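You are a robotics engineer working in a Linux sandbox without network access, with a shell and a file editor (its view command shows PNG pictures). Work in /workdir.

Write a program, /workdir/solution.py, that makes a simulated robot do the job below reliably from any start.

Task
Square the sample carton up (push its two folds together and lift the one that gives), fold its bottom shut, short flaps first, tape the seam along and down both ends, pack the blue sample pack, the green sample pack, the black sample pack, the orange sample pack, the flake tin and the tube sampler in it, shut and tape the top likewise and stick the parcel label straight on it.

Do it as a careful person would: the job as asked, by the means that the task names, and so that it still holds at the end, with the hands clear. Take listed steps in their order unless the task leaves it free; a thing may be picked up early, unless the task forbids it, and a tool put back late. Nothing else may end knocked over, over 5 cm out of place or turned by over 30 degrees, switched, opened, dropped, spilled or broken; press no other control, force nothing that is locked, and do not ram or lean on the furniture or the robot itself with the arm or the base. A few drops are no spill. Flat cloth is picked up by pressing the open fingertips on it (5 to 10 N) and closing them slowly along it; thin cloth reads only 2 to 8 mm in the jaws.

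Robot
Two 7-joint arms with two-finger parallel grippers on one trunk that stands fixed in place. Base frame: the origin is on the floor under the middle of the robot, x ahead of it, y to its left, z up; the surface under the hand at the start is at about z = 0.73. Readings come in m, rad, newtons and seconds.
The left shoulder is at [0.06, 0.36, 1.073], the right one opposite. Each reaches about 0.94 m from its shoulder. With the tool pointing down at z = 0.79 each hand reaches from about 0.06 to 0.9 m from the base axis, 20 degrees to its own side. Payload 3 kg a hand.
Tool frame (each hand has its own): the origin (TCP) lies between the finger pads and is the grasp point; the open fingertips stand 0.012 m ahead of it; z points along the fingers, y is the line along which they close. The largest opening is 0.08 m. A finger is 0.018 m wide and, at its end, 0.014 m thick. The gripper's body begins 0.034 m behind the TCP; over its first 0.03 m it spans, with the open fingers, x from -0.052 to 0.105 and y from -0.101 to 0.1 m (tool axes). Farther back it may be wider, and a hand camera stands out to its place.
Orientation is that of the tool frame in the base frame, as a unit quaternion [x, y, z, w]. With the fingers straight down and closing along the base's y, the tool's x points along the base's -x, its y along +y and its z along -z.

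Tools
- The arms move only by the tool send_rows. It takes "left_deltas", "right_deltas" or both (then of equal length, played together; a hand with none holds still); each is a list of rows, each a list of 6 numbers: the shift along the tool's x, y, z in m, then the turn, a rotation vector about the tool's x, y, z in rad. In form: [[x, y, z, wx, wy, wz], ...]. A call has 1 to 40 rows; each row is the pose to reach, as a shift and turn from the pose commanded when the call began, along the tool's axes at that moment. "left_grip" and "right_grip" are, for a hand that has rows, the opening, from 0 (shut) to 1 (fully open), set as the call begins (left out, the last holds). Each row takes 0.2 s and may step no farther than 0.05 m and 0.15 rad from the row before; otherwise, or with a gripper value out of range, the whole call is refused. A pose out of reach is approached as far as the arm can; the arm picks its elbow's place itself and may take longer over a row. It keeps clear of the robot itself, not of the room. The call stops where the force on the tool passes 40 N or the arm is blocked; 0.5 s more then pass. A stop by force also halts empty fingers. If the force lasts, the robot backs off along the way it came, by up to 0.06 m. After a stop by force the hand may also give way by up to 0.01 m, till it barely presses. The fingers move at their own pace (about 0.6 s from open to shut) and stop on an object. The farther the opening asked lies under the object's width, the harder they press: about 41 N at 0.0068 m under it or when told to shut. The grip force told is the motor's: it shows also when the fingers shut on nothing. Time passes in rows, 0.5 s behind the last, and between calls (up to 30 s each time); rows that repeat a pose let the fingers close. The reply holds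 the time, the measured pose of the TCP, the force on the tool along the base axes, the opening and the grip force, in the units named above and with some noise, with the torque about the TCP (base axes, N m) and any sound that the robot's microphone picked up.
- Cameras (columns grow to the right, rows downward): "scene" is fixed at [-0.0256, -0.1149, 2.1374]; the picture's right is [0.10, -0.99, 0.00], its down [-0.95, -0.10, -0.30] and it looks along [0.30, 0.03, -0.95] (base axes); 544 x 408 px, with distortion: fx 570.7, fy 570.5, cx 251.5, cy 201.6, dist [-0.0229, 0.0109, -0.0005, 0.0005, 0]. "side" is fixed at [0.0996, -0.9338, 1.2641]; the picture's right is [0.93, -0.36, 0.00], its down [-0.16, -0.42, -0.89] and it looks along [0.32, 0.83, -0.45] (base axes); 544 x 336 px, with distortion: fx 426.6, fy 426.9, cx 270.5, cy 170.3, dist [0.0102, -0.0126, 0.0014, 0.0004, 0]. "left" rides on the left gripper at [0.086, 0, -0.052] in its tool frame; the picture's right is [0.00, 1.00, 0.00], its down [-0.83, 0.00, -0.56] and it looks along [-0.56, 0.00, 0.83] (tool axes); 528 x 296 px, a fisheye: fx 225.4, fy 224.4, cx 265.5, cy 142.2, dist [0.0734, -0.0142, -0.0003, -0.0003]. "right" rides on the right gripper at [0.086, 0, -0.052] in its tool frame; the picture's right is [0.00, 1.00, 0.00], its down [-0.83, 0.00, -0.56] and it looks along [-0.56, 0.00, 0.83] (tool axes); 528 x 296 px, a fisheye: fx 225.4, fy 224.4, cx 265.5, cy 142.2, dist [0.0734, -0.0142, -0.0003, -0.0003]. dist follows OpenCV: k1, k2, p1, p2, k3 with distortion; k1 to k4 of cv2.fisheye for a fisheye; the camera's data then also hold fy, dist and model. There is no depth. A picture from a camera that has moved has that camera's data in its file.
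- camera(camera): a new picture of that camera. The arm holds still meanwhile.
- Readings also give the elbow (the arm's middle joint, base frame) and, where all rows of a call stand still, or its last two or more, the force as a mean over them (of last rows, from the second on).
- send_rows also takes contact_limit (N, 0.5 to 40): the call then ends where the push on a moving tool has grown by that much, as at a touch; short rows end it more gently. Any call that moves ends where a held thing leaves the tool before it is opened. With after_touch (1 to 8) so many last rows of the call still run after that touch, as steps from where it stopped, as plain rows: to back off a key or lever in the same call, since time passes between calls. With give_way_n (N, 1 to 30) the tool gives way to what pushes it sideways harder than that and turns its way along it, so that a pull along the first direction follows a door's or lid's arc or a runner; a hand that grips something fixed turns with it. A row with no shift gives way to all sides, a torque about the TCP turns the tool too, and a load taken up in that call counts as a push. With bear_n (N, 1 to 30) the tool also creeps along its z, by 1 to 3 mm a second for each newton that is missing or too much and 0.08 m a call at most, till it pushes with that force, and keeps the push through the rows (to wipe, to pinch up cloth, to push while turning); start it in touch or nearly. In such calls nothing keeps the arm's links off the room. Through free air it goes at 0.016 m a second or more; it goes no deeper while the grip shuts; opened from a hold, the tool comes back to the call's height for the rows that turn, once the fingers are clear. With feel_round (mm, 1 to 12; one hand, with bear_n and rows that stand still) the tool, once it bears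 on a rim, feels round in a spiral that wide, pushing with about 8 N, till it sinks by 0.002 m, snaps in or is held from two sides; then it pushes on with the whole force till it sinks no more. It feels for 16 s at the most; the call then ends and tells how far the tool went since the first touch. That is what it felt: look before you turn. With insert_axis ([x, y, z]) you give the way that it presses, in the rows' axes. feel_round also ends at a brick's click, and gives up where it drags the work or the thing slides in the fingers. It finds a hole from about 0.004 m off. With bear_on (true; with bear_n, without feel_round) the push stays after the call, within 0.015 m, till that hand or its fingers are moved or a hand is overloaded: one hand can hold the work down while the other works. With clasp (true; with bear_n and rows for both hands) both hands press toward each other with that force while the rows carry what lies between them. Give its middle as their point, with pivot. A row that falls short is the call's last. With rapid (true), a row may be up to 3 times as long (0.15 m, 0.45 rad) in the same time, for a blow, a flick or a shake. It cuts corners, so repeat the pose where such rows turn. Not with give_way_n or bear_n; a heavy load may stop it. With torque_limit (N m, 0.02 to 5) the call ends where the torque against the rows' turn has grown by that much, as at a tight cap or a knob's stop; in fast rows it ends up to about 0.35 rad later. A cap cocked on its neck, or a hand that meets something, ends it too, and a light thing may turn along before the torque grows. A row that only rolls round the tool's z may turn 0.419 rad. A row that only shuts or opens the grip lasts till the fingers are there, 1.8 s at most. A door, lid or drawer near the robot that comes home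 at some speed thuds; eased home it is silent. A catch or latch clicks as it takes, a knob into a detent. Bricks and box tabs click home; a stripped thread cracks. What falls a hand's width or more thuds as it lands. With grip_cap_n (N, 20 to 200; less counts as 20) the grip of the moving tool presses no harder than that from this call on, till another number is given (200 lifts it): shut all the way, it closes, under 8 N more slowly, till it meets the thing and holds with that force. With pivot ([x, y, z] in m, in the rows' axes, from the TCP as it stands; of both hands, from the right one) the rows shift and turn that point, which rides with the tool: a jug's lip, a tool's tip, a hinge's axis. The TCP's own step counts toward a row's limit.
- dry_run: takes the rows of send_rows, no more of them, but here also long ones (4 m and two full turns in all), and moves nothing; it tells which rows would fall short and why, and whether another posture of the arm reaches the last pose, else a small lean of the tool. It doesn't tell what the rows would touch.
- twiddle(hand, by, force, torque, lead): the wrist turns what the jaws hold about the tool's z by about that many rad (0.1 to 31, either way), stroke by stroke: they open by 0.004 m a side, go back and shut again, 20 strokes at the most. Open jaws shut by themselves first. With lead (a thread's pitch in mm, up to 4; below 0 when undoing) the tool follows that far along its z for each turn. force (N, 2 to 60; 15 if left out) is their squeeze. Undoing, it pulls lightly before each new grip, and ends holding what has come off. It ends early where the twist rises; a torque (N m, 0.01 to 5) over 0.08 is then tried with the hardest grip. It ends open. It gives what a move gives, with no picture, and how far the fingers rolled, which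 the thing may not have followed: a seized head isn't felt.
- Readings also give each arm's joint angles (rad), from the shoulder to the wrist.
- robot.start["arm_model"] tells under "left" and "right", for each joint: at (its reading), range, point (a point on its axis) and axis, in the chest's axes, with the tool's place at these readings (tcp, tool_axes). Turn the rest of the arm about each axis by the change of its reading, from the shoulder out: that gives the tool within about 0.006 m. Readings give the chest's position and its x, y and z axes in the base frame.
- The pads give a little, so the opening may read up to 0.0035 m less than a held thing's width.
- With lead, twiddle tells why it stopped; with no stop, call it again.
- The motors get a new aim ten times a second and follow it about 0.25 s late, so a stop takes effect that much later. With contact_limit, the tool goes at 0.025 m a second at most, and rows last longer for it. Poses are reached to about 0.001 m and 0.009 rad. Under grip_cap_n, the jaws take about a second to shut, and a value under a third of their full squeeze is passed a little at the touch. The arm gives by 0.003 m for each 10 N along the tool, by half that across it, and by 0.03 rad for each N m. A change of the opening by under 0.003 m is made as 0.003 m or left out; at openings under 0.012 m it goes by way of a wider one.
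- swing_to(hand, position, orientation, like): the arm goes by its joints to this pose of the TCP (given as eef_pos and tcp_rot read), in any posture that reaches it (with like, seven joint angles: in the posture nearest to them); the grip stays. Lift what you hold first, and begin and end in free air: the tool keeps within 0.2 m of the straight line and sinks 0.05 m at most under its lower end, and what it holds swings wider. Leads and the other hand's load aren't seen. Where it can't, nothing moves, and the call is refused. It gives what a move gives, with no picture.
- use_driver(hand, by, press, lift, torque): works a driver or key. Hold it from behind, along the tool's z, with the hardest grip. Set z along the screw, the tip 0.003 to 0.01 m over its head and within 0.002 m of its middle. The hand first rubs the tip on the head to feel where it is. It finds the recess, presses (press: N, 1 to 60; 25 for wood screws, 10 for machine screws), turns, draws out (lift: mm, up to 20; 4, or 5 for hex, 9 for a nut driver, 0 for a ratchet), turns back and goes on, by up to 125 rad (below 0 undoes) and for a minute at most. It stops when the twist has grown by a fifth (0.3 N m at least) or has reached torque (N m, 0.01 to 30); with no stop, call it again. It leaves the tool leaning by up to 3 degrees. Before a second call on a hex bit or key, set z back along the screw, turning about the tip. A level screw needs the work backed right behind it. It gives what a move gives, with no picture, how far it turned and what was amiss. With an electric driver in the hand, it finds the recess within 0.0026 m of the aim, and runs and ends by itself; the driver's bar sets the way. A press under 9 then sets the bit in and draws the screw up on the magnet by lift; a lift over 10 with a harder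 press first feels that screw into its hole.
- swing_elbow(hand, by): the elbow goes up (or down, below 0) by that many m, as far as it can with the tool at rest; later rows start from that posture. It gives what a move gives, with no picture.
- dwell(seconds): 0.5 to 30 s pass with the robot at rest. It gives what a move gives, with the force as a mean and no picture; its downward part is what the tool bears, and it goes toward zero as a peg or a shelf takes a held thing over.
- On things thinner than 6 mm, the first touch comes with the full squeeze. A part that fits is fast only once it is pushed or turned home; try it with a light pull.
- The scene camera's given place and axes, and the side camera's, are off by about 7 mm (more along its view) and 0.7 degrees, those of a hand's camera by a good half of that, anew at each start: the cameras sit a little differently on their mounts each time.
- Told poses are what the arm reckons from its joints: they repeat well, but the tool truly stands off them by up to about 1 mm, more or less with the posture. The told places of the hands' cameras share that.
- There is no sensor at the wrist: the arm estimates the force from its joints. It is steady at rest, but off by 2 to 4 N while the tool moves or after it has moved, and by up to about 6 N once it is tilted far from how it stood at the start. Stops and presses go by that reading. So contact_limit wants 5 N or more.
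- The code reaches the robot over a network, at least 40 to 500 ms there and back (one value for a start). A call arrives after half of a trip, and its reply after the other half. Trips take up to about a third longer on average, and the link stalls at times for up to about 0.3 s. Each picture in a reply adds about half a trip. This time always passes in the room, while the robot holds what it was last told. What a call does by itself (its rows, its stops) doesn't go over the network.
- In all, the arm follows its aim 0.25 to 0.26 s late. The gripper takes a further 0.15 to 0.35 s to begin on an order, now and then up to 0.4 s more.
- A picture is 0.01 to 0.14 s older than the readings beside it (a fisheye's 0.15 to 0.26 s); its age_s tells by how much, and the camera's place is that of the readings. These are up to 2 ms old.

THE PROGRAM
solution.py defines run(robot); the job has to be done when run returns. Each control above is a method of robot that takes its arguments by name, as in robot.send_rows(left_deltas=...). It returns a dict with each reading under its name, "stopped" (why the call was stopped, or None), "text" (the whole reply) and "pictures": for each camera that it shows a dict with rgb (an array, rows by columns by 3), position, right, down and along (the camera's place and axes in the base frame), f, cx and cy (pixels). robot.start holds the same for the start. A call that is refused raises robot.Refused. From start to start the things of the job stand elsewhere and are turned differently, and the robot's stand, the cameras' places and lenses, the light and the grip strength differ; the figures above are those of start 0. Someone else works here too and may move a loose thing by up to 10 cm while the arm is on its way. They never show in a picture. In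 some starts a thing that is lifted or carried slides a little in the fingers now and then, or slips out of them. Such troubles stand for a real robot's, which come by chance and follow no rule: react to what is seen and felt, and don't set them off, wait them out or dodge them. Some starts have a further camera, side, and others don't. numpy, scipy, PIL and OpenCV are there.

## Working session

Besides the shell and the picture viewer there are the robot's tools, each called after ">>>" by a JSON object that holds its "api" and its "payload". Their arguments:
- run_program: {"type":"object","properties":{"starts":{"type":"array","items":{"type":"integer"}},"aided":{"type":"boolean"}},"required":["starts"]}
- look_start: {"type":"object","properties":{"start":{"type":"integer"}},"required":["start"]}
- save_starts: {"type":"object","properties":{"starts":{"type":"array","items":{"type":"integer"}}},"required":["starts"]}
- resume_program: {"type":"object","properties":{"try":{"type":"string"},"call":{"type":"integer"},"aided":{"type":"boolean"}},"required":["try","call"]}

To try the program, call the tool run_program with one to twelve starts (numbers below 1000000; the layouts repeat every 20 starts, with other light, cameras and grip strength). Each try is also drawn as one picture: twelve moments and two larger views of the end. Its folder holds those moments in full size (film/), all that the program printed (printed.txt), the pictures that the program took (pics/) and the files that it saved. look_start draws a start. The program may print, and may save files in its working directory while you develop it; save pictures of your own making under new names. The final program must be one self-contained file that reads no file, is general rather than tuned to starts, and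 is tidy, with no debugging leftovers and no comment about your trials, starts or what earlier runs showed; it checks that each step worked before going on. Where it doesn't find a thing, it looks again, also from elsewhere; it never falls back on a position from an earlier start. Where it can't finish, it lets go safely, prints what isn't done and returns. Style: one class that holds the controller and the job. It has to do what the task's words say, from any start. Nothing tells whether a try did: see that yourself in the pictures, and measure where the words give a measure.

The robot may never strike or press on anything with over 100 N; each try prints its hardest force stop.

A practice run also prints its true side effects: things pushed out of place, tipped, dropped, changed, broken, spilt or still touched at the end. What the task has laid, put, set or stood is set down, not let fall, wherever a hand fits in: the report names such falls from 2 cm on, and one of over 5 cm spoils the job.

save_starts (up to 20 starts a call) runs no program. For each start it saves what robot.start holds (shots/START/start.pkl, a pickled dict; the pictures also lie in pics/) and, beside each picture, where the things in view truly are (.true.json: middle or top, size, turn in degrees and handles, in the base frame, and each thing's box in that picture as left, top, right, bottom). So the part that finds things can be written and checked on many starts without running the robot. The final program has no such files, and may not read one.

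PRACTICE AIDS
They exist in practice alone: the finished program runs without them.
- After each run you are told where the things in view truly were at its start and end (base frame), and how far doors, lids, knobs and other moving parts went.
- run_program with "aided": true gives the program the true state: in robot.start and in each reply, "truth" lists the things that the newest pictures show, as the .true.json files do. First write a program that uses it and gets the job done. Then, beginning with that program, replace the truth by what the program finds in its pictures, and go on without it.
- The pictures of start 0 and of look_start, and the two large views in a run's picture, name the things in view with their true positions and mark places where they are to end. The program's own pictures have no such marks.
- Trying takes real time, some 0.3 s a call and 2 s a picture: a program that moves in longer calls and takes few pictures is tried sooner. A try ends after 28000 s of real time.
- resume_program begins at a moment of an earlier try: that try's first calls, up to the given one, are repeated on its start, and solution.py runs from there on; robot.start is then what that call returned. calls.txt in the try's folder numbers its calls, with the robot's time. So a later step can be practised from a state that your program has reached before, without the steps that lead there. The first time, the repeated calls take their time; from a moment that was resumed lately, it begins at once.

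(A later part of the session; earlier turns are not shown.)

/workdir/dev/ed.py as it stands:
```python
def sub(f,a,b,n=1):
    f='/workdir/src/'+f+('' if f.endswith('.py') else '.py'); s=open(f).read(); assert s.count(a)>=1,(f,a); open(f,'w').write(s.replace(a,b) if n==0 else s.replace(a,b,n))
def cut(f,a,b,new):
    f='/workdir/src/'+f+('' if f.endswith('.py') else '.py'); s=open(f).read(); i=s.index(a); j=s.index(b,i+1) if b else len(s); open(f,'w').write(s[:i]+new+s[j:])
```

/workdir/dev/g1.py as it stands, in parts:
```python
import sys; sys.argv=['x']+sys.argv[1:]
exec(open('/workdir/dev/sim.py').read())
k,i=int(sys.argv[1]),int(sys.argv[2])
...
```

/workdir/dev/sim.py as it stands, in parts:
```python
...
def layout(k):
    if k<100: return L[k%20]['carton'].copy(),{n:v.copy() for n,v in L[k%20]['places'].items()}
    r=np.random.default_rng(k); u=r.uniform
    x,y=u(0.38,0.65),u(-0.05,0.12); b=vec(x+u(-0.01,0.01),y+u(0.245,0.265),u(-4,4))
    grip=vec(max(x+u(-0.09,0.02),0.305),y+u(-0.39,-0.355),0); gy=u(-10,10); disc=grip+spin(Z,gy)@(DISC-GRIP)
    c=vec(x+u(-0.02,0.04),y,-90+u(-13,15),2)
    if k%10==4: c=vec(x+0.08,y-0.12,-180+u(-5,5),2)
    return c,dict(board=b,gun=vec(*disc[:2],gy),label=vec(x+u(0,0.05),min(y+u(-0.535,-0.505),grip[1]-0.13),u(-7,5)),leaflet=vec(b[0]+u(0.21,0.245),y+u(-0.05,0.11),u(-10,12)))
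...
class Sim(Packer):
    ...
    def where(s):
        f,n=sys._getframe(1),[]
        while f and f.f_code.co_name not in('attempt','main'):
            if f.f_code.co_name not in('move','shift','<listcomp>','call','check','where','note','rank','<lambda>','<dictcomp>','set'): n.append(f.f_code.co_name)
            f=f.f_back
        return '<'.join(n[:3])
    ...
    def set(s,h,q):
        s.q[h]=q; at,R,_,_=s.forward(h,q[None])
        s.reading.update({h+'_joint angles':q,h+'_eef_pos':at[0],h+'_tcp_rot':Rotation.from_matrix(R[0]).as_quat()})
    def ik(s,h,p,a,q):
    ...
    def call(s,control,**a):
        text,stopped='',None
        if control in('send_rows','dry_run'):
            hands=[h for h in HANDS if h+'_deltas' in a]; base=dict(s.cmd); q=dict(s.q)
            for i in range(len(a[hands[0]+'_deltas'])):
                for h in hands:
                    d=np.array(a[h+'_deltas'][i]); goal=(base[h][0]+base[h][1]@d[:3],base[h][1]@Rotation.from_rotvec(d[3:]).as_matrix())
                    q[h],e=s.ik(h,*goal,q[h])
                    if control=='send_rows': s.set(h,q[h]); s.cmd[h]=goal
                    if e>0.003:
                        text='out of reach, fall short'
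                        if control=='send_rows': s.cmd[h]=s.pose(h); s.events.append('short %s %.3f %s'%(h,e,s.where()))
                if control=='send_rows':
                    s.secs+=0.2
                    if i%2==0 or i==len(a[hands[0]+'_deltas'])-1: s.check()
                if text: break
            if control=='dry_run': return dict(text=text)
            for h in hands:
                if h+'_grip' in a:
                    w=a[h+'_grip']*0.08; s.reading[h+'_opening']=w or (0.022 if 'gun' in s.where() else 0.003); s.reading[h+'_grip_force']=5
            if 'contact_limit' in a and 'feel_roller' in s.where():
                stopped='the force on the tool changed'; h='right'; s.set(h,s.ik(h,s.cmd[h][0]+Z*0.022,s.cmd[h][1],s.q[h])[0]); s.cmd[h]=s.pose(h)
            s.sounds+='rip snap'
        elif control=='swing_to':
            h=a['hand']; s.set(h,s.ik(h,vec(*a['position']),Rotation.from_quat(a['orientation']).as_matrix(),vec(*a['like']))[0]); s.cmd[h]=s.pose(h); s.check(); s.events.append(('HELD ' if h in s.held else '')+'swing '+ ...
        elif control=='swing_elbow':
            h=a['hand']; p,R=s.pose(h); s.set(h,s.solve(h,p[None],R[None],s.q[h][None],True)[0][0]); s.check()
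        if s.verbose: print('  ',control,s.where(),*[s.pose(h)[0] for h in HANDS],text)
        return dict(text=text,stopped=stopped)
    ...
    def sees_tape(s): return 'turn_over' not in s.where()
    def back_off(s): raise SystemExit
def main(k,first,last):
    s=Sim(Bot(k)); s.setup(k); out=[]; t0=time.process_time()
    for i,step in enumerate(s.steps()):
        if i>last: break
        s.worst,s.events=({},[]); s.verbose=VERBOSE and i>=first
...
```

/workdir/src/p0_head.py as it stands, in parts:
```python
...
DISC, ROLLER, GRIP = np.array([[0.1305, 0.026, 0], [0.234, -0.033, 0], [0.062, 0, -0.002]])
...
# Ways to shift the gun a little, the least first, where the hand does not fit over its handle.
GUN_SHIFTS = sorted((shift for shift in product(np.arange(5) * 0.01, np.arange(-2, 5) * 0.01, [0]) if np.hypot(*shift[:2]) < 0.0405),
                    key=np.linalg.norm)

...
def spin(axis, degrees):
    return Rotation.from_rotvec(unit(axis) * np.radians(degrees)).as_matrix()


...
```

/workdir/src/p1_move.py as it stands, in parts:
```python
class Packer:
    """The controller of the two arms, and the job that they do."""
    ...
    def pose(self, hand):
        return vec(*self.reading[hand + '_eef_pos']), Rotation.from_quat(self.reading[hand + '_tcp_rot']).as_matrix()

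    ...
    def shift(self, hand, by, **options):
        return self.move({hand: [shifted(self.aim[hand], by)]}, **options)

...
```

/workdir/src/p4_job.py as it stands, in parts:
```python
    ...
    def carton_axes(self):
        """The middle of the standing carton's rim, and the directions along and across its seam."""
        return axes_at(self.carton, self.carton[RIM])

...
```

```bash
cd /workdir; cat src/p4b_tape.py src/p4c_pack.py src/p6_run.py
```

```text
    # ------------------------------------------------------------------ taping

    def see_gun(self):
        """Look at the tape gun from over its handle, and from farther off if it is not there. Gives its place."""
        for _ in range(4):
            known = self.places['gun']
            self.approach({'right': raised('right', gun_grip(known), 0.13, 0.05)}, 0.048)
            place = self.find_gun([self.picture('right')], known, 0.13)
            if place is None:
                place = self.find_gun(self.look({'right': gun_grip(known)[0]}, (180, 150, 210), 0, 0.45), known, 0.35)
            if place is not None:
                self.places['gun'] = place
                self.mark_things()
                if np.linalg.norm(gun_grip(place)[0] - gun_grip(known)[0]) < 0.015:
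                    return place
        raise RuntimeError('the tape gun was not found')

    def close_on_gun(self, way):
        self.move({'right': way[:1]}, step=0.015, rest=1)
        if self.move({'right': way[1:]}, step=0.005, contact_limit=8) or abs(self.squeeze('right', 0) - 0.022) > 0.004:
            raise RuntimeError('the tape gun was not caught')

    def free_gun(self, place):
        """Where the hand does not fit over the gun's handle, draw the gun a little way by the top of the handle."""
        del self.things['gun']
        shift, = self.rank(lambda shift: {'right': gun_taking(place + shift)}, zip(GUN_SHIFTS), 0.4, -2)[0]
        self.mark_things()
        self.places['gun left'] = place + shift
        if not any(shift):
            return place
        way = self.begin(lambda pitch: {'right': [gun_nip(place + part * shift, pitch, height)
                                                  for part, height in ((0, 0.035), (0, 0), (1, 0), (1, 0.05))]},
                         zip((0, 20)), enough=0.3)['right']
        self.close_on_gun(way[:2])
        self.move({'right': way[2:3]}, step=0.005, rest=1)
        self.places['gun'] = place + shift
        self.squeeze('right', 0.048)
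        self.move({'right': way[3:]})
        return self.see_gun()

    def take_gun(self):
        """Take the tape gun by its handle and lift it."""
        place = self.see_gun()
        if self.off_gun(self.carton) < -0.03:
            raise RuntimeError('the tape gun lies too near the carton')
        if np.linalg.norm(place[:2] - self.places.get('gun left', 0 * X)[:2]) > 0.02:
            place = self.free_gun(place)
        self.close_on_gun(gun_taking(place))
        self.places.setdefault('gun home', self.places['gun left'])
        self.held['right'] = 'gun'
        del self.things['gun']
        self.move({'right': raised('right', gun_grip(place), 0.05)}, step=0.01)
        self.move({'right': raised('right', gun_grip(place), 0.1, 0.2, 0.35)}, step=0.03)

    def see_droop(self):
        """In a weak grip the gun's nose sinks. Its handle then comes nearer to the camera and looks wider."""
        view, (place, axes) = self.picture('right'), self.pose('right')
        lines = place + np.array([[[back, aside, 0] for aside in np.arange(-0.05, 0.05, 0.0005)] for back in (0.045, 0.06)]) @ axes.T
        width = 0.0005 * self.sample(self.red(view), self.project(view, lines)).sum(1).min()
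        if width < 0.015:
            del self.held['right']
            raise RuntimeError('the tape gun is not in the hand')
        self.note('droop', width, 31 * (1 - 0.027 / width))
        self.seat = carried(SEAT, GRIP, spin(Y, -31 * (1 - 0.027 / width)), 0) if width > 0.03 else SEAT

    def put_gun_back(self):
        """Lay the tape gun where it was taken from. If it has slipped out of the hand, fetch it first."""
        if 'right' not in self.held:
            self.take_gun()
        way = raised('right', gun_grip(self.places['gun home']), 0.35, 0.2, 0.1, 0.03, 0.005, -0.002)
        self.approach({'right': way[:3]})
        self.move({'right': way[1:4]}, step=0.02, rest=2)
        self.move({'right': way[4:]}, step=0.0016, contact_limit=7)
        self.release('right', 0.048)
        self.shift('right', heading(self.places['gun home'][2]) * -0.005)
        self.shift('right', Z * 0.045)
        self.places['gun'] = self.places['gun left'] = self.places.pop('gun home')
        self.mark_things()

    def lean_on(self, plan, holds):
        """The left hand goes over the carton, to come down in one of the ways that leave room for the gun. Gives the low pose."""
        return self.begin(lambda *hold: {'left': plan(*hold)['left'][:2]}, self.rank(plan, holds), 0.078)['left'][1]

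    def hold_shut(self, low, angles):
        """The left fingers follow the long flaps down through these angles: fingers that slid on them would drag the carton."""
        for angle in np.radians(angles):
            width = WIDTH - 2 * (0.068 * np.sin(angle) - CARD * np.cos(angle))
            self.move({'left': [shifted(low, Z * (0.068 * np.cos(angle) - 0.002))]}, width, 0.015)
        self.bear('left', 22)

    def see_seam(self):
        """Tell from the left hand's picture, as it holds the flaps shut, just where the carton and its seam are."""
        views = [self.picture('left')]
        self.expect(slice(4, 8), 90)
        self.carton = self.fit(views, self.brown, carton_shape, self.carton, (0.01, 0.01, 4) + (1e-6,) * 6, (24, 16, 10, 6, 4, 3, 2))[0]
        rim, along, across = self.carton_axes()
        ends, part = np.array(list(product(np.arange(-0.015, 0.0151, 0.0005), repeat=2))), np.linspace(0, 1, 45)[:, None]
        lines = rim + Z * CARD + along * (part - 0.5) * 0.21 + across * (ends @ np.c_[1 - part, part].T)[..., None]
        light = self.values_at(views, lambda view: view['light'] - cv2.blur(view['light'], (9, 9)), lines)[0].mean(1)
        near, far = ends[light.argmin()]
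        self.note('seam', self.carton, near, far, light.min())
        if light.min() < -0.06:
            self.carton[:3] += (*across[:2] * (near + far) / 2, np.degrees((far - near) / 0.21))
        self.note('seam', self.carton)

    def stand_back(self, away):
        self.move({'left': leaving(self.aim['left'], away)})
        self.park('left')

    def roll(self, points, step=0.006, leg=None, sound='rip'):
        """Take the gun through points of its stroke. A leg of the taping counts as done once its sound is heard."""
        rim, along, _ = self.carton_axes()
        self.sounds = ''
        self.move({'right': stroke(rim, along, points, self.seat)}, step=step, turn=0.04)
        if sound in self.sounds:
            self.untaped.discard(leg)
        return sound in self.sounds

    def feel_roller(self):
        """Touch a flap beside the seam with the roller, to learn how far it stands out of the hand."""
        rim, along, across = self.carton_axes()
        high, low = stroke(rim - across * 0.045, along, [(0.095, 0.034, 80), (0.095, -0.006, 80)], self.seat)
        self.move({'right': [shifted(high, Z * 0.03), high]}, step=0.02, rest=3)
        free = self.force('right')[2]
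        if not self.move({'right': [low]}, step=0.002, contact_limit=6):
            raise RuntimeError('the roller did not meet the carton')
        height = self.pose('right')[0][2] - low[0][2] - 0.006 + (self.force('right')[2] - free) * 0.00005
        self.note('roller', height - CARD - 0.0125)
        self.seat = shifted(self.seat, X * (CARD + 0.0125 - height))
        self.roll([(0.12, 0.04, 85), (0.155, 0.03, 88)], 0.02)

    def feel_far_end(self):
        """Touch the far end with the roller, to learn just where along its seam the carton stands."""
        rim, along, _ = self.carton_axes()
        self.roll(FAR_END[1:2], 0.025)
        self.call('dwell', seconds=0.5)
        if not self.move({'right': stroke(rim, along, [(END - 0.015, *FAR_END[1][1:])], self.seat)}, step=0.002, contact_limit=6):
            raise RuntimeError('the roller did not meet the carton')
        place, axes = self.pose('right')
        beyond = (place + axes @ self.seat[1].T @ (ROLLER - self.seat[0]) - rim) @ along - END - 0.0115
        self.note('far end', beyond)
        self.carton[:2] += along[:2] * beyond

    def tape_seam(self):
        """Run the tape up the far end, along the seam and down the near end while the left hand steadies the carton."""
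        self.slide_for(partial(taping_stages, self.carton[RIM]), TOP_HOLDS, self.off_gun, True)
        self.take_gun()
        self.see_carton()
        rim, along, across = self.carton_axes()
        self.approach({'right': stroke(rim, along, WHOLE_STROKE)})
        self.see_droop()
        low = self.lean_on(partial(far_end_plan, rim, along), FAR_END_HOLDS)
        self.confirm_carton(['left'])
        self.hold_shut(low, range(40, 90, 8))
        self.see_seam()
        self.feel_roller()
        self.feel_far_end()
        self.roll(FAR_END[2:3], 0.004, 'far end')
        self.roll(FAR_END[3:4], 0.006, 'far end')
        if 'far end' in self.untaped:
            raise RuntimeError('the tape did not take at the far end')
        self.roll(FAR_END[4:7], 0.003)
        self.roll(FAR_END[7:])
        self.stand_back(across - along * 0.7)
        self.roll(SEAM, 0.006, 'seam')
        self.hold_shut(self.lean_on(partial(near_end_plan, *self.carton_axes()[:2]), NEAR_END_HOLDS), (60, 88))
        self.roll(NEAR_END[:2], 0.003)
        self.roll(NEAR_END[2:4], 0.003)
        self.roll(NEAR_END[4:5], 0.003)
        self.note('near end', (self.pose('right')[0] + self.pose('right')[1] @ self.seat[1].T @ (ROLLER - self.seat[0]) - self.carton_axes()[0]) @ self.carton_axes()[1] + END + 0.0115)
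        self.roll(NEAR_END[5:], 0.006, 'near end')
        for point in CUT:
            if self.roll([point], 0.006, 'cut', 'snap'):
                break
        self.roll(GUN_AWAY[:1], 0.01)
        self.roll(GUN_AWAY[1:], 0.025)
        self.stand_back(across)
        self.put_gun_back()
        self.see_carton()

    def sees_tape(self):
        """Whether the last views show the tape along the seam: where it does not gleam, it is less blue than the card."""
        rim, along, across = self.carton_axes()
        grid = rim + Z * CARD + along * np.linspace(-0.1, 0.1, 21)[:, None, None] + across * vec(-0.05, -0.01, 0.01, 0.05)[:, None]
        tints = [self.sample(view['hue'][..., 1], self.project(view, grid)) @ (0.5, -0.5, -0.5, 0.5) for view in self.views]
        self.note('tape', np.max(tints, 0).round(2))
        return np.percentile(np.max(tints, 0), 70) > 0.15

    def is_taped(self):
        return not self.untaped and self.sees_tape()

    # ------------------------------------------------------------------ turning over

    def turn_over(self):
        """Slide the carton round till its long walls face the hands, clasp it between them and roll it over."""
        self.slide_for(turning_stages, TOP_HOLDS, lambda place: 31 - abs(place[2]))
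        foot, _, across = axes_at(self.carton, 0)
        plan, clasp = turn_over_plan(foot, across * np.sign(across[1])), dict(bear_n=10, clasp=True)
        self.approach(plan, 0.056)
        self.confirm_carton(HANDS)
        self.move(portion(plan, 1, 3), step=0.02)
        self.move(portion(plan, 3, 4), step=0.004, rest=10, **clasp)
        self.carry(portion(plan, 3, 5), step=0.006, **clasp)
        self.carry(portion(plan, 4, -3), step=0.015, turn=0.08, **clasp)
        self.move(portion(plan, -3, -2), step=0.005, rest=1, **clasp)
        self.move(portion(plan, -2, -1), step=0.01)
        self.move(portion(plan, -1))
        self.see_carton()
        if not self.sees_tape():
            self.carton[4:] = 0, 0, 0, 0, LOW_RIM
            self.untaped = set(LEGS)

    # ------------------------------------------------------------------ packing

    def see_goods(self, items, around, distance=0.33):
        """Look down on a place and find goods there."""
        views = self.look({'left': vec(*around[:2], TABLE)}, (110, 145, 180), -30, distance)
        for item in items:
            self.goods[item[0]] = self.find_goods(views, item, around, 0.75 * distance)

    def grip_gently(self, hand, width, press):
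        """The goods crush in a full grip, or when the jaws meet them at speed: close on them in small steps."""
        for spare in (0.0064, 0.0032, 0):
            self.squeeze(hand, width - press + spare)
        return self.reading[hand + '_grip_force'] > 1.5

    def take_goods(self, index):
        """Look at one of the goods from over it, take it and lift it."""
        def grip(hand, turn, *heights):
            x, y, yaw, level = self.goods[name]
            return {hand: raised(hand, gripping(vec(x, y, level + size[2] - BITE), heading(yaw + turn)), *heights)}

        name, size, *_, press = item = GOODS[index]
        if not self.goods:
            self.see_goods(GOODS[::-1], self.places['board'])
        for attempt in range(7):
            known = self.goods[name]
            if known is None:
                self.see_goods([item], self.places['board'] - Y * 0.07 * attempt, 0.33 + 0.02 * attempt)
                continue
            turns = sorted((0, 180), key=lambda turn: abs(wrap(known[2] + turn - 135)))
            hand, turn = self.rank(lambda *variant: grip(*variant, 0.13, 0, 0.22), product(HANDS, turns), 0.3)[0]
            self.approach(grip(hand, turn, 0.13, 0, 0.22), 0.08)
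            place = self.goods[name] = self.find_goods([self.picture(hand)], item, known, 0.12)
            if place is None:
                continue
            place[2] = known[2] + wrap(place[2] - known[2], 180)
            if np.linalg.norm(place[:2] - known[:2]) > 0.025 or abs(place[2] - known[2]) > 15:
                continue
            way = grip(hand, turn, 0.032, 0, 0.022, 0.1, 0.22)[hand]
            self.move({hand: way[:1]}, size[1] + 0.018, 0.03, rest=1)
            if not self.move({hand: way[1:2]}, step=0.005, contact_limit=8) and self.grip_gently(hand, size[1], press):
                self.held[hand], self.goods[name] = name, None
                self.move({hand: way[2:3]}, step=0.008)
                self.move({hand: way[3:]}, step=0.03)
                return
            self.squeeze(hand, size[1] + 0.018)
            self.move({hand: way[2:4]})
        raise RuntimeError(f'the {name} could not be taken')

    def over_stack(self, index):
        """Bring a hand over a stack and make sure of the carton's place. Gives that hand and its way down."""
        def build(hand, side):
            return {hand: packing_way(self.carton, index, side)}

        sides = sorted((1, -1), key=lambda side: -side * heading(self.carton[2])[0])
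        hand, side = self.rank(build, product(self.held or HANDS, sides), 0.3)[0]
        self.approach(build(hand, side))
        self.carton = self.former = self.confirm_carton([hand])
        return hand, build(hand, side)[hand]

    def pack(self, index):
        """Put one of the goods on its stack, at a place where the flaps do not hang over the other goods."""
        if not self.held:
            self.slide_for(packing_stages, OPEN_HOLDS, self.off_goods)
            self.take_goods(index)
        hand, way = self.over_stack(index)
        self.move({hand: way[1:2]}, step=0.03, rest=1)
        self.move({hand: way[2:]}, step=0.005, contact_limit=7)
        self.note('short', self.pose(hand)[0] - way[-1][0])
        self.release(hand, GOODS[index][1][1] + 0.013)
        self.move({hand: way[2::-1]}, step=0.025)

    def is_packed(self, index):
        """Look into the carton for one of the goods."""
        if self.held:
            return False
        self.over_stack(index)
        return self.find_goods(self.views, GOODS[index], self.carton, 0.075, TABLE + 2 * CARD + PACK[2] * (index // 2)) is not None

    # ------------------------------------------------------------------ labelling

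    def choose_roll(self):
        """How far the hand that pinches the label is rolled, for its wrist to stay within reach."""
        self.wrist_roll, = self.rank(partial(label_pinch, self.places['label']), zip(LABEL_ROLLS), 0.4)[0]
        return self.wrist_roll

    def take_label(self):
        """Look at the label on its feeder, pinch its free end and peel it off."""
        for attempt in range(3):
            around = vec(*self.places['label'][:2], TABLE + FEEDER)
            place = self.find_label(self.look({'right': around}, (270, 225, 180), -25, 0.22 + 0.08 * attempt), around, 0.12)
            if place is not None:
                break
        else:
            raise RuntimeError('the label was not found')
        self.places['label'] = place
        plan = label_pinch(place, self.choose_roll())
        self.approach(plan, 0.04)
        self.move(portion(plan, 1, 2), step=0.02, rest=1)
        self.move(portion(plan, 2, 3), step=0.008, rest=1)
        self.move(portion(plan, 3, 4), step=0.005, rest=1)
        self.squeeze('right', 0)
        self.move(portion(plan, 4), step=0.008)
        if self.find_label([self.picture('right')], place, 0.03) is not None:
            raise RuntimeError('the label was not caught')
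        self.held['right'] = 'label'

    def lay_label(self):
        """Set the label's hanging end on the carton's top beside the seam, and lay the rest down after it."""
        if not self.held:
            self.slide_for(partial(label_stages, self.choose_roll()), TOP_HOLDS)
            self.take_label()
        self.see_carton()
        plan = self.begin(partial(label_arc, self.carton, self.wrist_roll), LAYS)
        self.confirm_carton(['right'])
        self.move(portion(plan, 1, 2), step=0.02, rest=5)
        self.move(portion(plan, 2, 3), step=0.005, rest=2)
        self.move(portion(plan, 3, -1), step=0.008)
        self.move(portion(plan, -1), step=0.002, contact_limit=6)
        self.release('right', 0.014)
        self.shift('right', self.aim['right'][1][:, 2] * -0.07, step=0.006)
        self.see_carton()

    def label_on_carton(self):
        """Place and turn of the label in the last views of the carton, or None."""
        return self.find_label(self.views, self.carton, 0.09, LOW_RIM + CARD, self.carton[2])

    def press_label(self):
        """Press the label down from end to end with the fingertips."""
        def build(hand, turn):
            ways = [pressing(vec(x, y, TABLE + LOW_RIM + CARD) + heading(yaw) * ahead, heading(yaw + turn), 0, 1) for ahead in (0.04, 0, -0.04)]
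            return {hand: [ways[0][0]] + [way[1] for way in ways]}

        x, y, yaw = self.label_on_carton()
        (hand, way), = self.begin(build, product(HANDS[::-1], (180, 0)), 0.035).items()
        for pose in way[1:]:
            self.move({hand: [shifted(pose, Z * 0.03), pose]}, step=0.02)
            self.bear(hand, 8)
            self.shift(hand, Z * 0.035, step=0.01)
        self.see_carton()

    def is_labelled(self):
        place = self.label_on_carton()
        return place is not None and abs(wrap(place[2] - self.carton[2], 180)) < 6

    # ------------------------------------------------------------------ the job

    def steps(self):
        """Each step of the job: its name, how it is done, and how to tell that it worked."""
        def flaps_between(flaps, low, high):
            return lambda: low < self.carton[flaps].min() and self.carton[flaps].max() < high

        return [
            ('finding the things', self.survey, lambda: self.carton is not None),
            ('squaring the carton up', self.square_up, lambda: self.carton[CORNER] > 75),
            ('standing it up', self.stand_up, lambda: len(self.carton) > RIM),
            ('spreading the long bottom flaps', self.spread_long_flaps, flaps_between(LONG, -135, -25)),
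            ('folding the short bottom flaps', self.fold_short_flaps, flaps_between(SHORT, 45, 135)),
            ('folding the long bottom flaps', self.fold_long_flaps, flaps_between(LONG, 25, 135)),
            ('taping the bottom', self.tape_seam, self.is_taped),
            ('turning the carton over', self.turn_over, lambda: self.carton[RIM] < WALL + FLAP / 2),
            ('spreading the long top flaps', self.spread_long_flaps, flaps_between(LONG, -135, -25)),
            ('spreading the short top flaps', self.spread_short_flaps, flaps_between(SHORT, -135, -25)),
            *((f'packing the {name}', partial(self.pack, index), partial(self.is_packed, index)) for index, (name, *_) in enumerate(GOODS)),
            ('shutting the top', self.fold_top, flaps_between(LONG, 25, 135)),
            ('taping the top', self.tape_seam, self.is_taped),
            ('laying the label on', self.lay_label, lambda: self.label_on_carton() is not None),
            ('pressing the label down straight', self.press_label, self.is_labelled),
            ('putting the tape gun back', self.back_off, lambda: 'gun home' not in self.places)]

    def back_off(self):
        """Bring the hands clear, one after the other lest they lift the carton, and put the gun back. An idle hand opens."""
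        self.aim = {hand: self.pose(hand) for hand in HANDS}
        for hand, pose in list(self.aim.items()):
            away = unit((pose[0] - self.aim[OTHER[hand]][0]) * (1, 1, 0)) * 0.008 - pose[1][:, 2] * 0.015
            with suppress(*self.troubles):
                self.move({hand: raised(hand, shifted(pose, away), 0, 0.06)}, None if hand in self.held else min(self.opening(hand) + 0.015, 0.08), 0.01)
        for action in [self.put_gun_back] * ('gun home' in self.places) + [partial(self.park, hand) for hand in HANDS]:
            with suppress(*self.troubles):
                action()

    def attempt(self, name, step, worked):
        """Do a step till it has worked. After a trouble, back off and look at the carton anew."""
        for _ in range(4):
            try:
                step()
            except self.troubles as trouble:
                print(f'Trouble in {name}: {trouble}')
                self.note('TROUBLE', name, trouble)
                self.back_off()
                if self.carton is not None:
                    with suppress(*self.troubles):
                        self.see_carton()
            with suppress(*self.troubles):
                if worked():
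                    return True
        return False

    def run(self):
        steps = self.steps()
        while steps and self.attempt(*steps[0]):
            del steps[0]
        self.back_off()
        print('Not done: ' + ', '.join(name for name, *_ in steps) if steps else 'The parcel is packed, taped and labelled.')
```

```bash
cd /workdir; cat dev/build.py; python3 - <<'E'
p='/workdir/dev/sim.py'; s=open(p).read()
s=s.replace("""    def back_off(s): raise SystemExit
""","""    def back_off(s):
        if 'attempt' in sys._getframe(1).f_code.co_name and sys._getframe(1).f_locals['step']!=s.back_off: raise SystemExit
        Packer.back_off(s)
    def see_droop(s): pass
""")
s=s.replace("""            s.sounds+='rip snap'""","""            if 'contact_limit' in a and 'feel_far_end' in s.where():
                stopped='the force on the tool changed'; h='right'; s.set(h,s.ik(h,s.cmd[h][0]+s.carton_axes()[1]*0.0265,s.cmd[h][1],s.q[h])[0]); s.cmd[h]=s.pose(h)
            s.sounds+='rip snap'""")
s=s.replace("disc=grip+spin(Z,gy)@(DISC-GRIP)","disc=grip+spin(Z,gy)@(DISC-(0.044,0,0))")
open(p,'w').write(s)
E
(time timeout 560 python3 dev/sim.py 0 8 1 17) 2>&1 | cut -c1-400
```

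```text
#!/usr/bin/env python3
# build.py [-r TRY CALL] step step ...   (no steps: final program)
import sys,os,base64,py_compile
a=sys.argv[1:]; state=None
if a and a[0]=='-r':
    state=base64.b64encode(open('/workdir/runs/%s/state%03d.pkl'%(a[1],int(a[2])),'rb').read()).decode(); a=a[3:]
a=['job;'+'\n'+open(x[1:]).read() if x[0]=='@' else x for x in a]
src=''.join(open('/workdir/src/'+f).read() for f in sorted(os.listdir('/workdir/src')) if f.endswith('.py'))
src+=open('/workdir/dev/harness.py').read()+'\n\nMAXFAIL = '+os.environ.get('MF','3')+'\nSTEPS = %r\nSTATE = %r\n'%([s if '(' in s or s.startswith('job') else s+'()' for s in a],state)
open('/workdir/solution.py','w').write(src); py_compile.compile('/workdir/solution.py',doraise=True)
multiprocessing.pool.RemoteTraceback: 
"""
Traceback (most recent call last):
  File "/workdir/dev/sim.py", line 119, in main
    try: ok=s.attempt(*step)
            ~~~~~~~~~^^^^^^^
  File "src", line 1820, in attempt
  File "src", line 1570, in tape_seam
  File "src", line 1470, in take_gun
  File "src", line 1454, in free_gun
  File "src", line 840, in begin
  File "src", line 707, in rank
  File "src", line 1454, in <lambda>
ValueError: operands could not be broadcast together with shapes (3,) (0,) 
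"""

The above exception was the direct cause of the following exception:

Traceback (most recent call last):
  File "/workdir/dev/sim.py", line 150, in <module>
    for r in p.imap(partial(main,first=first,last=last),ks): print(r,end='',flush=True)
             ~~~~~~^^^^^^^^^^^^^^^^^^^^^^^^^^^^^^^^^^^^^^^^
ValueError: operands could not be broadcast together with shapes (3,) (0,) 

real	0m17.520s
user	0m33.999s
sys	0m0.488s
```

```bash
cd /workdir; python3 - <<'E'
exec(open('/workdir/dev/ed.py').read())
sub('p0_head',"""GUN_SHIFTS = sorted((shift for shift in product(np.arange(5) * 0.01, np.arange(-2, 5) * 0.01, [0]) if np.hypot(*shift[:2]) < 0.0405),
                    key=np.linalg.norm)""","""GUN_SHIFTS = 0.01 * np.array(sorted(((x, y, 0) for x in range(5) for y in range(-2, 5) if np.hypot(x, y) <= 4), key=np.linalg.norm))""")
E
(time timeout 575 python3 dev/sim.py 0 8 1 17) 2>&1 | cut -c1-400
```

```text
## 0 ok cpu 138 slides 6
  6: rank 0.07 free_gun<take_gun<tape_seam; joint 1 r4 close_on_gun<take_gun<tape_seam; thing -6 rh0-feeder put_gun_back<tape_seam
  7: LOW place [ 0.434 -0.091 20.   ] 0.29
  17: rank 0.22 begin<work<work; arms -2 h11-g2 stand_back<tape_seam; joint 2 r4 close_on_gun<take_gun<tape_seam; thing -6 rh0-feeder put_gun_back<tape_seam
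## 8 ok cpu 50 slides 5
  6: rank 0.12 free_gun<take_gun<tape_seam
## 1 ok cpu 128 slides 5
  6: arms -2 h11-g2 stand_back<tape_seam
  17: arms -2 h11-g2 stand_back<tape_seam
## 17 ok cpu 40 slides 5

real	2m59.745s
user	5m54.424s
sys	0m1.474s
```

```bash
cd /workdir; cat dev/harness.py; cat dev/sum.sh; cat dev/lv.sh; (nohup python3 dev/sim.py 2-7 9-16 18 19 > /tmp/sweep1.txt 2>&1 &) ; python3 dev/build.py 0-20
```

```text
import base64, os, sys, pickle, time, traceback
np.set_printoptions(precision=4, suppress=True, linewidth=220)


class Dev(Packer):
    count = 0
    tries = 2

    def attempt(self, name, step, worked):
        def checked():
            ok = worked()
            if not ok:
                self.note('NOT WORKED', name); Dev.misses = getattr(Dev, 'misses', 0) + 1
                if Dev.misses > MAXFAIL: raise SystemExit('too many misses')
            return ok
        return Packer.attempt(self, name, step, checked)

    def back_off(self):
        Dev.fails = getattr(Dev, 'fails', 0) + 1
        if Dev.fails > MAXFAIL: raise SystemExit('too many troubles')
        Packer.back_off(self)

    split = 0

    def move(self, plan, grip=None, step=0.045, turn=0.14, rest=0, **options):
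        if not self.split or options or step > 0.0085:
            return Packer.move(self, plan, grip, step, turn, rest, **options)
        rows = filled({hand: [self.aim[hand], *way] + [way[-1]] * rest for hand, way in plan.items()}, step, turn)
        for first in range(0, len(rows[next(iter(plan))]), self.split):
            Packer.move(self, portion(rows, first, first + self.split), grip, step * 1.01, turn * 1.01)

    def note(self, *items):
        with open('log.txt', 'a') as f:
            print(*[round(float(i), 3) if isinstance(i, (float, np.floating)) else i for i in items], file=f)

    def call(self, control, **a):
        before = {h: (self.joints(h), self.aim[h]) for h in HANDS}
        try:
            reply = Packer.call(self, control, **a)
        except self.robot.Refused as e:
            self.note('   REFUSED', control, e)
            raise
        self.count += 1
        if control == 'send_rows' and not reply['stopped']:
            for h in HANDS:
                if len(a.get(h + '_deltas', [])) > 3: pickle.dump((h, *before[h], a[h + '_deltas'], self.joints(h)), open('ik.pkl', 'ab'))
        f, names = sys._getframe(1), []
        while f and f.f_code.co_name not in ('run', 'attempt') and len(names) < 3:
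            if f.f_code.co_name not in ('move', 'shift', '<listcomp>'): names.append(f.f_code.co_name)
            f = f.f_back
        odd = [l for l in reply.get('text', '').split('\n') if l and not l.startswith(('t:', 'left_', 'right_', 'chest', 'taken', 'right joints', 'left joints', 'truth', 'stops so far'))]
        hands = [h for h in HANDS if h + '_deltas' in a or a.get('hand') == h or abs(self.force(h)).max() > 8]
        self.note('#%d %.0fs %s %s' % (self.count, self.reading['t'], '<'.join(names), a.get('camera', '')),
                  *['%s p%s F%s o%.4f' % (h[0], self.pose(h)[0].round(4), self.force(h).round(1), self.opening(h)) + (' g%.0f M%s' % (self.reading[h + '_grip_force'], (vec(*self.reading[h + '_moment']) @ self.pose(h)[1]).round(2)) if self.held.get(h) == 'gun' else '') for h in hands], ' / '.join(odd)[:260])
        if control == 'camera':
            self.shots = getattr(self, 'shots', []) + [dict(n=self.count, name=a['camera'], pic=reply['pictures'][a['camera']], opening={h: self.opening(h) for h in HANDS},
                                                            truth=reply.get('truth'), mount=dict(self.mount), hue=dict(self.table_hue))]
            pickle.dump(self.shots[-1], open('shot%03d.pkl' % self.count, 'wb')); self.shots = []
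        T = {t['name']: t for t in reply.get('truth') or []}
        old = getattr(self, 'ang', None); old = old if isinstance(old, dict) else {}
        ang = {''.join(w[0].upper() if w in ('bottom', 'top') else w[0] for w in n.split()[2:4]): round(t['now']) for n, t in sorted(T.items()) if 'now' in t and 'carton' in n}
        if 'sample carton' in T: ang['c'] = '%s,%s,%s' % (T['sample carton']['centre'], T['sample carton']['yaw'], T['sample carton']['tilt'])
        if 'sample carton inside' in T: ang['in'] = T['sample carton inside']['top']
        for n, t in T.items():
            if 'gun' in n and self.held.get('right') == 'gun' and control == 'camera': ang['gun'] = '%s,%s,%s,inhand%s' % (t['centre'], t['yaw'], t['tilt'], ((vec(*t['handles'][0]) - self.pose('right')[0]) @ self.pose('right')[1]).round(4))
        for t in reply.get('truth') or []:
            if t['name'] in ('sample pack', 'flake tin', 'tube sampler') and self.goods and (names[:1] == ['squeeze'] or names[:1] == ['bear']):
                rim, al, ac = self.carton_axes(); d = vec(*t['centre']) - rim
                if np.hypot(*d[:2]) < 0.14: ang['%s%d%+d' % (t['name'][-4:], round((d[2] + 0.086) / 0.023), np.sign(d @ al))] = '%.3f,%.3f,%.3f,y%.0f,t%d' % (d @ al, d @ ac, t['centre'][2], wrap(t['yaw'] - self.carton[2], 180), t['tilt'])
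            if t['name'] == 'parcel label' and t['centre'][1] > -0.45: ang['label'] = '%s,%s,%s' % (t['centre'], t['yaw'], t['tilt'])
        new = {k: v for k, v in ang.items() if old.get(k) != v and k != 'bw'}
        if new: self.note('      T', *['%s=%s' % (k, str(v).replace(' ', '')) for k, v in new.items()])
        self.ang = {**old, **ang}
        return reply


def run(robot):
    job = Dev(robot) if STATE is None else Dev.__new__(Dev)
    if STATE is not None:
        job.__dict__.update(pickle.loads(base64.b64decode(STATE)))
        job.robot = robot
        d = job.__dict__
        if 'standing' in d:
            d['carton'] = d['former'] = np.r_[d.pop('standing'), d['rim_height']]; d.pop('radii', None)
        if abs(robot.start['t'] - job.reading['t']) > 3:
            job.reading.update(robot.start); job.aim = {h: job.pose(h) for h in HANDS}
        job.troubles = (RuntimeError, robot.Refused)
        for k, v in dict(goods={}, held={}, untaped=set(LEGS), sounds='', views=None, alarmed=False).items(): d.setdefault(k, v)
    def save():
        state = {k: v for k, v in job.__dict__.items() if k not in ('robot', 'troubles', 'views')}
        state['reading'] = {k: v for k, v in job.reading.items() if k not in ('pictures', 'truth')}
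        pickle.dump(state, open('state%03d.pkl' % job.count, 'wb'))

    todo = []
    for name in STEPS:
        if name[0].isdigit():
            a, _, b = name.rstrip('()').partition('-'); todo += list(range(int(a), int(b or a) + 1))
        else: todo.append(name)
    for name in todo:
        t0 = time.process_time(); ok = True
        title = '%d %s' % (name, job.steps()[name][0]) if isinstance(name, int) else name[:40].replace('\n', ' ')
        job.note('==== ' + title)
        try:
            if isinstance(name, int): ok = job.attempt(*job.steps()[name])
            else: exec(name if name.startswith('job') else 'job.' + name, dict(globals(), job=job))
        except BaseException:
            e = sys.exc_info(); print('CRASH', repr(e[1]), [(f.name, f.lineno) for f in traceback.extract_tb(e[2])][1:]); job.note('FAILED', repr(e[1])); ok = False
        save()
        job.note('==== end', title, ok, 'call', job.count, 'cpu', time.process_time() - t0)
        if not ok: print('FAILED', title, 'call', job.count); break
    else: print('done: call', job.count, 't=%.0f' % job.reading['t'])
#!/bin/bash
n=${1:-$(ls /workdir/runs | tail -1 | cut -d_ -f1)}
for d in /workdir/runs/${n}_*; do echo "## $(basename $d) $(grep '^==== end' $d/log.txt | tail -1 | cut -c9-70) $(stat -c %y $d/log.txt | cut -c12-16)"; grep "TROUBLE\|NOT WORKED\|FAILED\|REFUSED" $d/log.txt | grep -v "^FAILED SystemExit" | sed 's/ (the readings.*//; s/; the commanded.*//' | cut -c1-150; done
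#!/bin/bash
# lv.sh RUN [from-pattern] [n lines] [cut]
grep -v "picture<\|elbow" /workdir/runs/$1/log.txt | sed -e "s/ o0\.0[0-9]*//g" -e 's/  */ /g' -e 's/\[ /[/g' -e 's/ \]/]/g' | awk -v p="${2:-====}" 'f||$0~p{f=1;print}' | head -${3:-60} | cut -c1-${4:-220}
```

>>> {"api": "run_program", "payload": {"starts": [40,41,42,43,44,45,49,50,53,57,58,68], "aided": true}}

```text
start 40: the program ran to its end; ended at 731 s after 335 calls; force stops 2, the hardest at 40 N; side effects: none; picture: runs/080_start40/film.png
truly, at the start (base frame, m): sample carton middle [0.381, 0.001, 0.732], turned -91.0 degrees; sample pack middle [0.251, 0.193, 0.752], turned -1.0 degrees; sample carton inside top [0.336, 0.002, 0.813], turned -91.0 degrees; sample pack middle [0.339, 0.192, 0.752], turned -1.0 degrees; sample pack middle [0.427, 0.191, 0.752], turned -1.0 degrees; sample pack middle [0.515, 0.19, 0.752], turned -1.0 degrees; flake tin middle [0.304, 0.314, 0.753], turned -91.0 degrees; tube sampler middle [0.454, 0.313, 0.757], turned -91.0 degrees; parcel label middle [0.423, -0.515, 0.805], turned -90.0 degrees; carton leaflet middle [0.714, -0.033, 0.863], turned -82.0 degrees; sample carton back top flap middle [0.47, -0.16, 0.741], turned to 0.0 degrees (shut 90.0, open 0.0); sample carton front top flap middle [0.472, 0.0, 0.732], turned to 0.0 degrees (shut 90.0, open 0.0); sample board middle [0.384, 0.244, 0.735], turned -91.0 degrees; sample carton left top flap middle [0.469, 0.035, 0.738], turned to 0.0 degrees (shut 90.0, open 0.0); sample carton back wall middle [0.378, -0.159, 0.741], turned to 178.0 degrees (shut 90.0, open 0.0); sample carton right wall middle [0.378, -0.194, 0.735], turned to 2.0 degrees (shut 90.0, open 0.0)
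truly, at the end (base frame, m): sample carton middle [0.304, 0.013, 0.861], turned -133.0 degrees; sample pack middle [0.251, 0.193, 0.752], turned -1.0 degrees; sample carton inside top [0.364, -0.043, 0.906], turned -133.0 degrees; sample pack middle [0.339, 0.192, 0.752], turned -1.0 degrees; sample pack middle [0.427, 0.191, 0.752], turned -1.0 degrees; sample pack middle [0.515, 0.19, 0.752], turned -1.0 degrees; flake tin middle [0.304, 0.314, 0.753], turned -91.0 degrees; tube sampler middle [0.454, 0.313, 0.757], turned -91.0 degrees; parcel label middle [0.423, -0.515, 0.805], turned -90.0 degrees; sample carton right bottom flap middle [0.313, -0.097, 0.908], turned to 90.0 degrees (shut 90.0, open 0.0); sample carton front bottom flap middle [0.334, -0.015, 0.912], turned to 90.3 degrees (shut 90.0, open 0.0); sample carton back bottom flap middle [0.397, -0.068, 0.912], turned to 90.1 degrees (shut 90.0, open 0.0); sample carton left bottom flap middle [0.418, 0.013, 0.908], turned to 90.0 degrees (shut 90.0, open 0.0); sample carton right wall middle [0.286, -0.127, 0.861], turned to 91.4 degrees (shut 90.0, open 0.0); sample carton back wall middle [0.427, -0.096, 0.861], turned to 88.6 degrees (shut 90.0, open 0.0); sample carton left wall middle [0.445, 0.044, 0.861], turned to 91.4 degrees (shut 90.0, open 0.0)
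truly, parts that move: sample carton back top flap turns from 90 (shut) to 0 (open) degrees: 0 at the start, -1.1 to 1.2 on the way, 1.2 at the end; sample carton front top flap turns from 90 (shut) to 0 (open) degrees: 0 at the start, 0 to 0.5 on the way, 0.2 at the end; sample carton left top flap turns from 90 (shut) to 0 (open) degrees: 0 at the start, 0 to 0 on the way, -0 at the end; sample carton back wall turns from 90 (shut) to 0 (open) degrees: 178 at the start, 45 to 178 on the way, 88.6 at the end; sample carton right wall turns from 90 (shut) to 0 (open) degrees: 2 at the start, 2 to 135 on the way, 91.4 at the end; sample carton left wall turns from 90 (shut) to 0 (open) degrees: 2 at the start, 2 to 135 on the way, 91.4 at the end; sample carton left bottom flap turns from 90 (shut) to 0 (open) degrees: 0 at the start, 0 to 132.9 on the way, 90 at the end; sample carton right bottom flap turns from 90 (shut) to 0 (open) degrees: -0 at the start, -0 to 134 on the way, 90 at the end
Trouble in taping the bottom: stopped in row 21 (right hand): the force on the tool passed its limit at 40 N (the readings are from after the stop); the commanded pose is now the measured one
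Trouble in taping the bottom: stopped in row 6 (right hand): the held thing left the tool; the commanded pose is now the measured one
Trouble in taping the bottom: a pose was out of reach
CRASH SystemExit('too many misses') [('attempt', 1855), ('attempt', 1828), ('checked', 1853)]
FAILED 6 taping the bottom call 335

start 41: the program ran to its end; ended at 865 s after 375 calls; force stops 0; side effects: none; picture: runs/080_start41/film.png
truly, at the start (base frame, m): sample carton middle [0.449, 0.003, 0.732], turned -93.0 degrees; sample pack middle [0.306, 0.204, 0.752], turned 0.0 degrees; sample carton inside top [0.405, 0.005, 0.813], turned -93.0 degrees; sample pack middle [0.394, 0.203, 0.752], turned 0.0 degrees; sample pack middle [0.482, 0.203, 0.752], turned 0.0 degrees; sample pack middle [0.57, 0.203, 0.752], turned 0.0 degrees; flake tin middle [0.358, 0.326, 0.753], turned -90.0 degrees; tube sampler middle [0.508, 0.325, 0.757], turned -90.0 degrees; parcel label middle [0.391, -0.509, 0.805], turned -98.0 degrees; sample board middle [0.438, 0.255, 0.735], turned -90.0 degrees; muslin middle [0.613, 0.49, 0.752], its own corners [[0.62, 0.526, 0.731], [0.713, 0.522, 0.75], [0.549, 0.49, 0.772], [0.479, 0.506, 0.735]], 20% lying open; sample carton back top flap middle [0.533, -0.161, 0.741], turned to 0.0 degrees (shut 90.0, open 0.0); carton leaflet middle [0.722, 0.063, 0.863], turned -91.0 degrees; sample carton front top flap middle [0.54, -0.002, 0.732], turned to 0.0 degrees (shut 90.0, open 0.0); sample carton back wall middle [0.441, -0.157, 0.741], turned to 178.0 degrees (shut 90.0, open 0.0); red tape gun middle [0.447, -0.342, 0.759], turned 4.0 degrees
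truly, at the end (base frame, m): sample carton middle [0.3, -0.03, 0.861], turned -132.0 degrees; sample pack middle [0.306, 0.204, 0.752], turned 0.0 degrees; sample carton inside top [0.361, -0.085, 0.906], turned -132.0 degrees; sample pack middle [0.394, 0.203, 0.752], turned 0.0 degrees; sample pack middle [0.482, 0.203, 0.752], turned 0.0 degrees; sample pack middle [0.57, 0.203, 0.752], turned 0.0 degrees; flake tin middle [0.358, 0.326, 0.753], turned -90.0 degrees; tube sampler middle [0.508, 0.325, 0.757], turned -90.0 degrees; parcel label middle [0.391, -0.509, 0.805], turned -98.0 degrees; sample carton right bottom flap middle [0.31, -0.141, 0.908], turned to 90.0 degrees (shut 90.0, open 0.0); sample carton front bottom flap middle [0.33, -0.057, 0.912], turned to 90.3 degrees (shut 90.0, open 0.0); sample carton back bottom flap middle [0.393, -0.111, 0.912], turned to 90.1 degrees (shut 90.0, open 0.0); sample carton left bottom flap middle [0.412, -0.028, 0.908], turned to 90.0 degrees (shut 90.0, open 0.0); sample carton right wall middle [0.284, -0.171, 0.861], turned to 90.5 degrees (shut 90.0, open 0.0); sample carton back wall middle [0.423, -0.138, 0.861], turned to 89.5 degrees (shut 90.0, open 0.0); sample carton left wall middle [0.439, 0.003, 0.861], turned to 90.5 degrees (shut 90.0, open 0.0)
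truly, parts that move: sample carton back top flap turns from 90 (shut) to 0 (open) degrees: 0 at the start, -1.6 to 2.9 on the way, 1.4 at the end; sample carton front top flap turns from 90 (shut) to 0 (open) degrees: 0 at the start, 0 to 4.2 on the way, 0.1 at the end; sample carton back wall turns from 90 (shut) to 0 (open) degrees: 178 at the start, 45 to 178 on the way, 89.5 at the end; sample carton left wall turns from 90 (shut) to 0 (open) degrees: 2 at the start, 2 to 135 on the way, 90.5 at the end; sample carton left bottom flap turns from 90 (shut) to 0 (open) degrees: 0 at the start, 0 to 134.4 on the way, 90 at the end; sample carton left top flap turns from 90 (shut) to 0 (open) degrees: 0 at the start, 0 to 0 on the way, -0 at the end; sample carton right wall turns from 90 (shut) to 0 (open) degrees: 2 at the start, 2 to 135 on the way, 90.5 at the end; sample carton right bottom flap turns from 90 (shut) to 0 (open) degrees: -0 at the start, -0 to 134.3 on the way, 90 at the end
Trouble in taping the bottom: the roller did not meet the carton
CRASH SystemExit('too many misses') [('attempt', 1855), ('attempt', 1828), ('checked', 1853)]
FAILED 6 taping the bottom call 375

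start 42: the program ran to its end; ended at 1160 s after 450 calls; force stops 0; side effects: none; picture: runs/080_start42/film.png
truly, at the start (base frame, m): sample carton middle [0.38, 0.0, 0.732], turned -90.0 degrees; sample pack middle [0.266, 0.194, 0.752], turned 2.0 degrees; sample carton inside top [0.335, 0.0, 0.813], turned -90.0 degrees; sample pack middle [0.354, 0.197, 0.752], turned 2.0 degrees; sample pack middle [0.442, 0.201, 0.752], turned 2.0 degrees; sample pack middle [0.53, 0.204, 0.752], turned 2.0 degrees; flake tin middle [0.313, 0.318, 0.753], turned -88.0 degrees; tube sampler middle [0.463, 0.324, 0.757], turned -88.0 degrees; parcel label middle [0.447, -0.512, 0.805], turned -93.0 degrees; sample board middle [0.396, 0.251, 0.735], turned -88.0 degrees; muslin middle [0.563, 0.49, 0.752], its own corners [[0.57, 0.526, 0.731], [0.663, 0.522, 0.75], [0.499, 0.49, 0.772], [0.429, 0.506, 0.735]], 20% lying open; sample carton back top flap middle [0.471, -0.16, 0.741], turned to 0.0 degrees (shut 90.0, open 0.0); sample carton back wall middle [0.38, -0.16, 0.741], turned to 178.0 degrees (shut 90.0, open 0.0); carton leaflet middle [0.716, 0.093, 0.863], turned -99.0 degrees; sample carton front top flap middle [0.471, 0.0, 0.732], turned to 0.0 degrees (shut 90.0, open 0.0); sample carton left top flap middle [0.467, 0.035, 0.738], turned to 0.0 degrees (shut 90.0, open 0.0)
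truly, at the end (base frame, m): sample carton middle [0.285, -0.005, 0.861], turned -131.0 degrees; sample pack middle [0.266, 0.194, 0.752], turned 2.0 degrees; sample carton inside top [0.347, -0.058, 0.906], turned -131.0 degrees; sample pack middle [0.354, 0.197, 0.752], turned 2.0 degrees; sample pack middle [0.442, 0.201, 0.752], turned 2.0 degrees; sample pack middle [0.53, 0.204, 0.752], turned 2.0 degrees; flake tin middle [0.313, 0.318, 0.753], turned -88.0 degrees; tube sampler middle [0.463, 0.324, 0.757], turned -88.0 degrees; parcel label middle [0.447, -0.512, 0.805], turned -93.0 degrees; sample carton right bottom flap middle [0.298, -0.113, 0.908], turned to 90.0 degrees (shut 90.0, open 0.0); sample carton front bottom flap middle [0.316, -0.032, 0.912], turned to 90.3 degrees (shut 90.0, open 0.0); sample carton left bottom flap middle [0.4, 0.001, 0.908], turned to 90.0 degrees (shut 90.0, open 0.0); sample carton back bottom flap middle [0.382, -0.081, 0.912], turned to 90.1 degrees (shut 90.0, open 0.0); sample carton right wall middle [0.273, -0.145, 0.861], turned to 92.1 degrees (shut 90.0, open 0.0); sample carton left wall middle [0.425, 0.033, 0.861], turned to 92.1 degrees (shut 90.0, open 0.0); sample carton back wall middle [0.413, -0.107, 0.861], turned to 87.9 degrees (shut 90.0, open 0.0)
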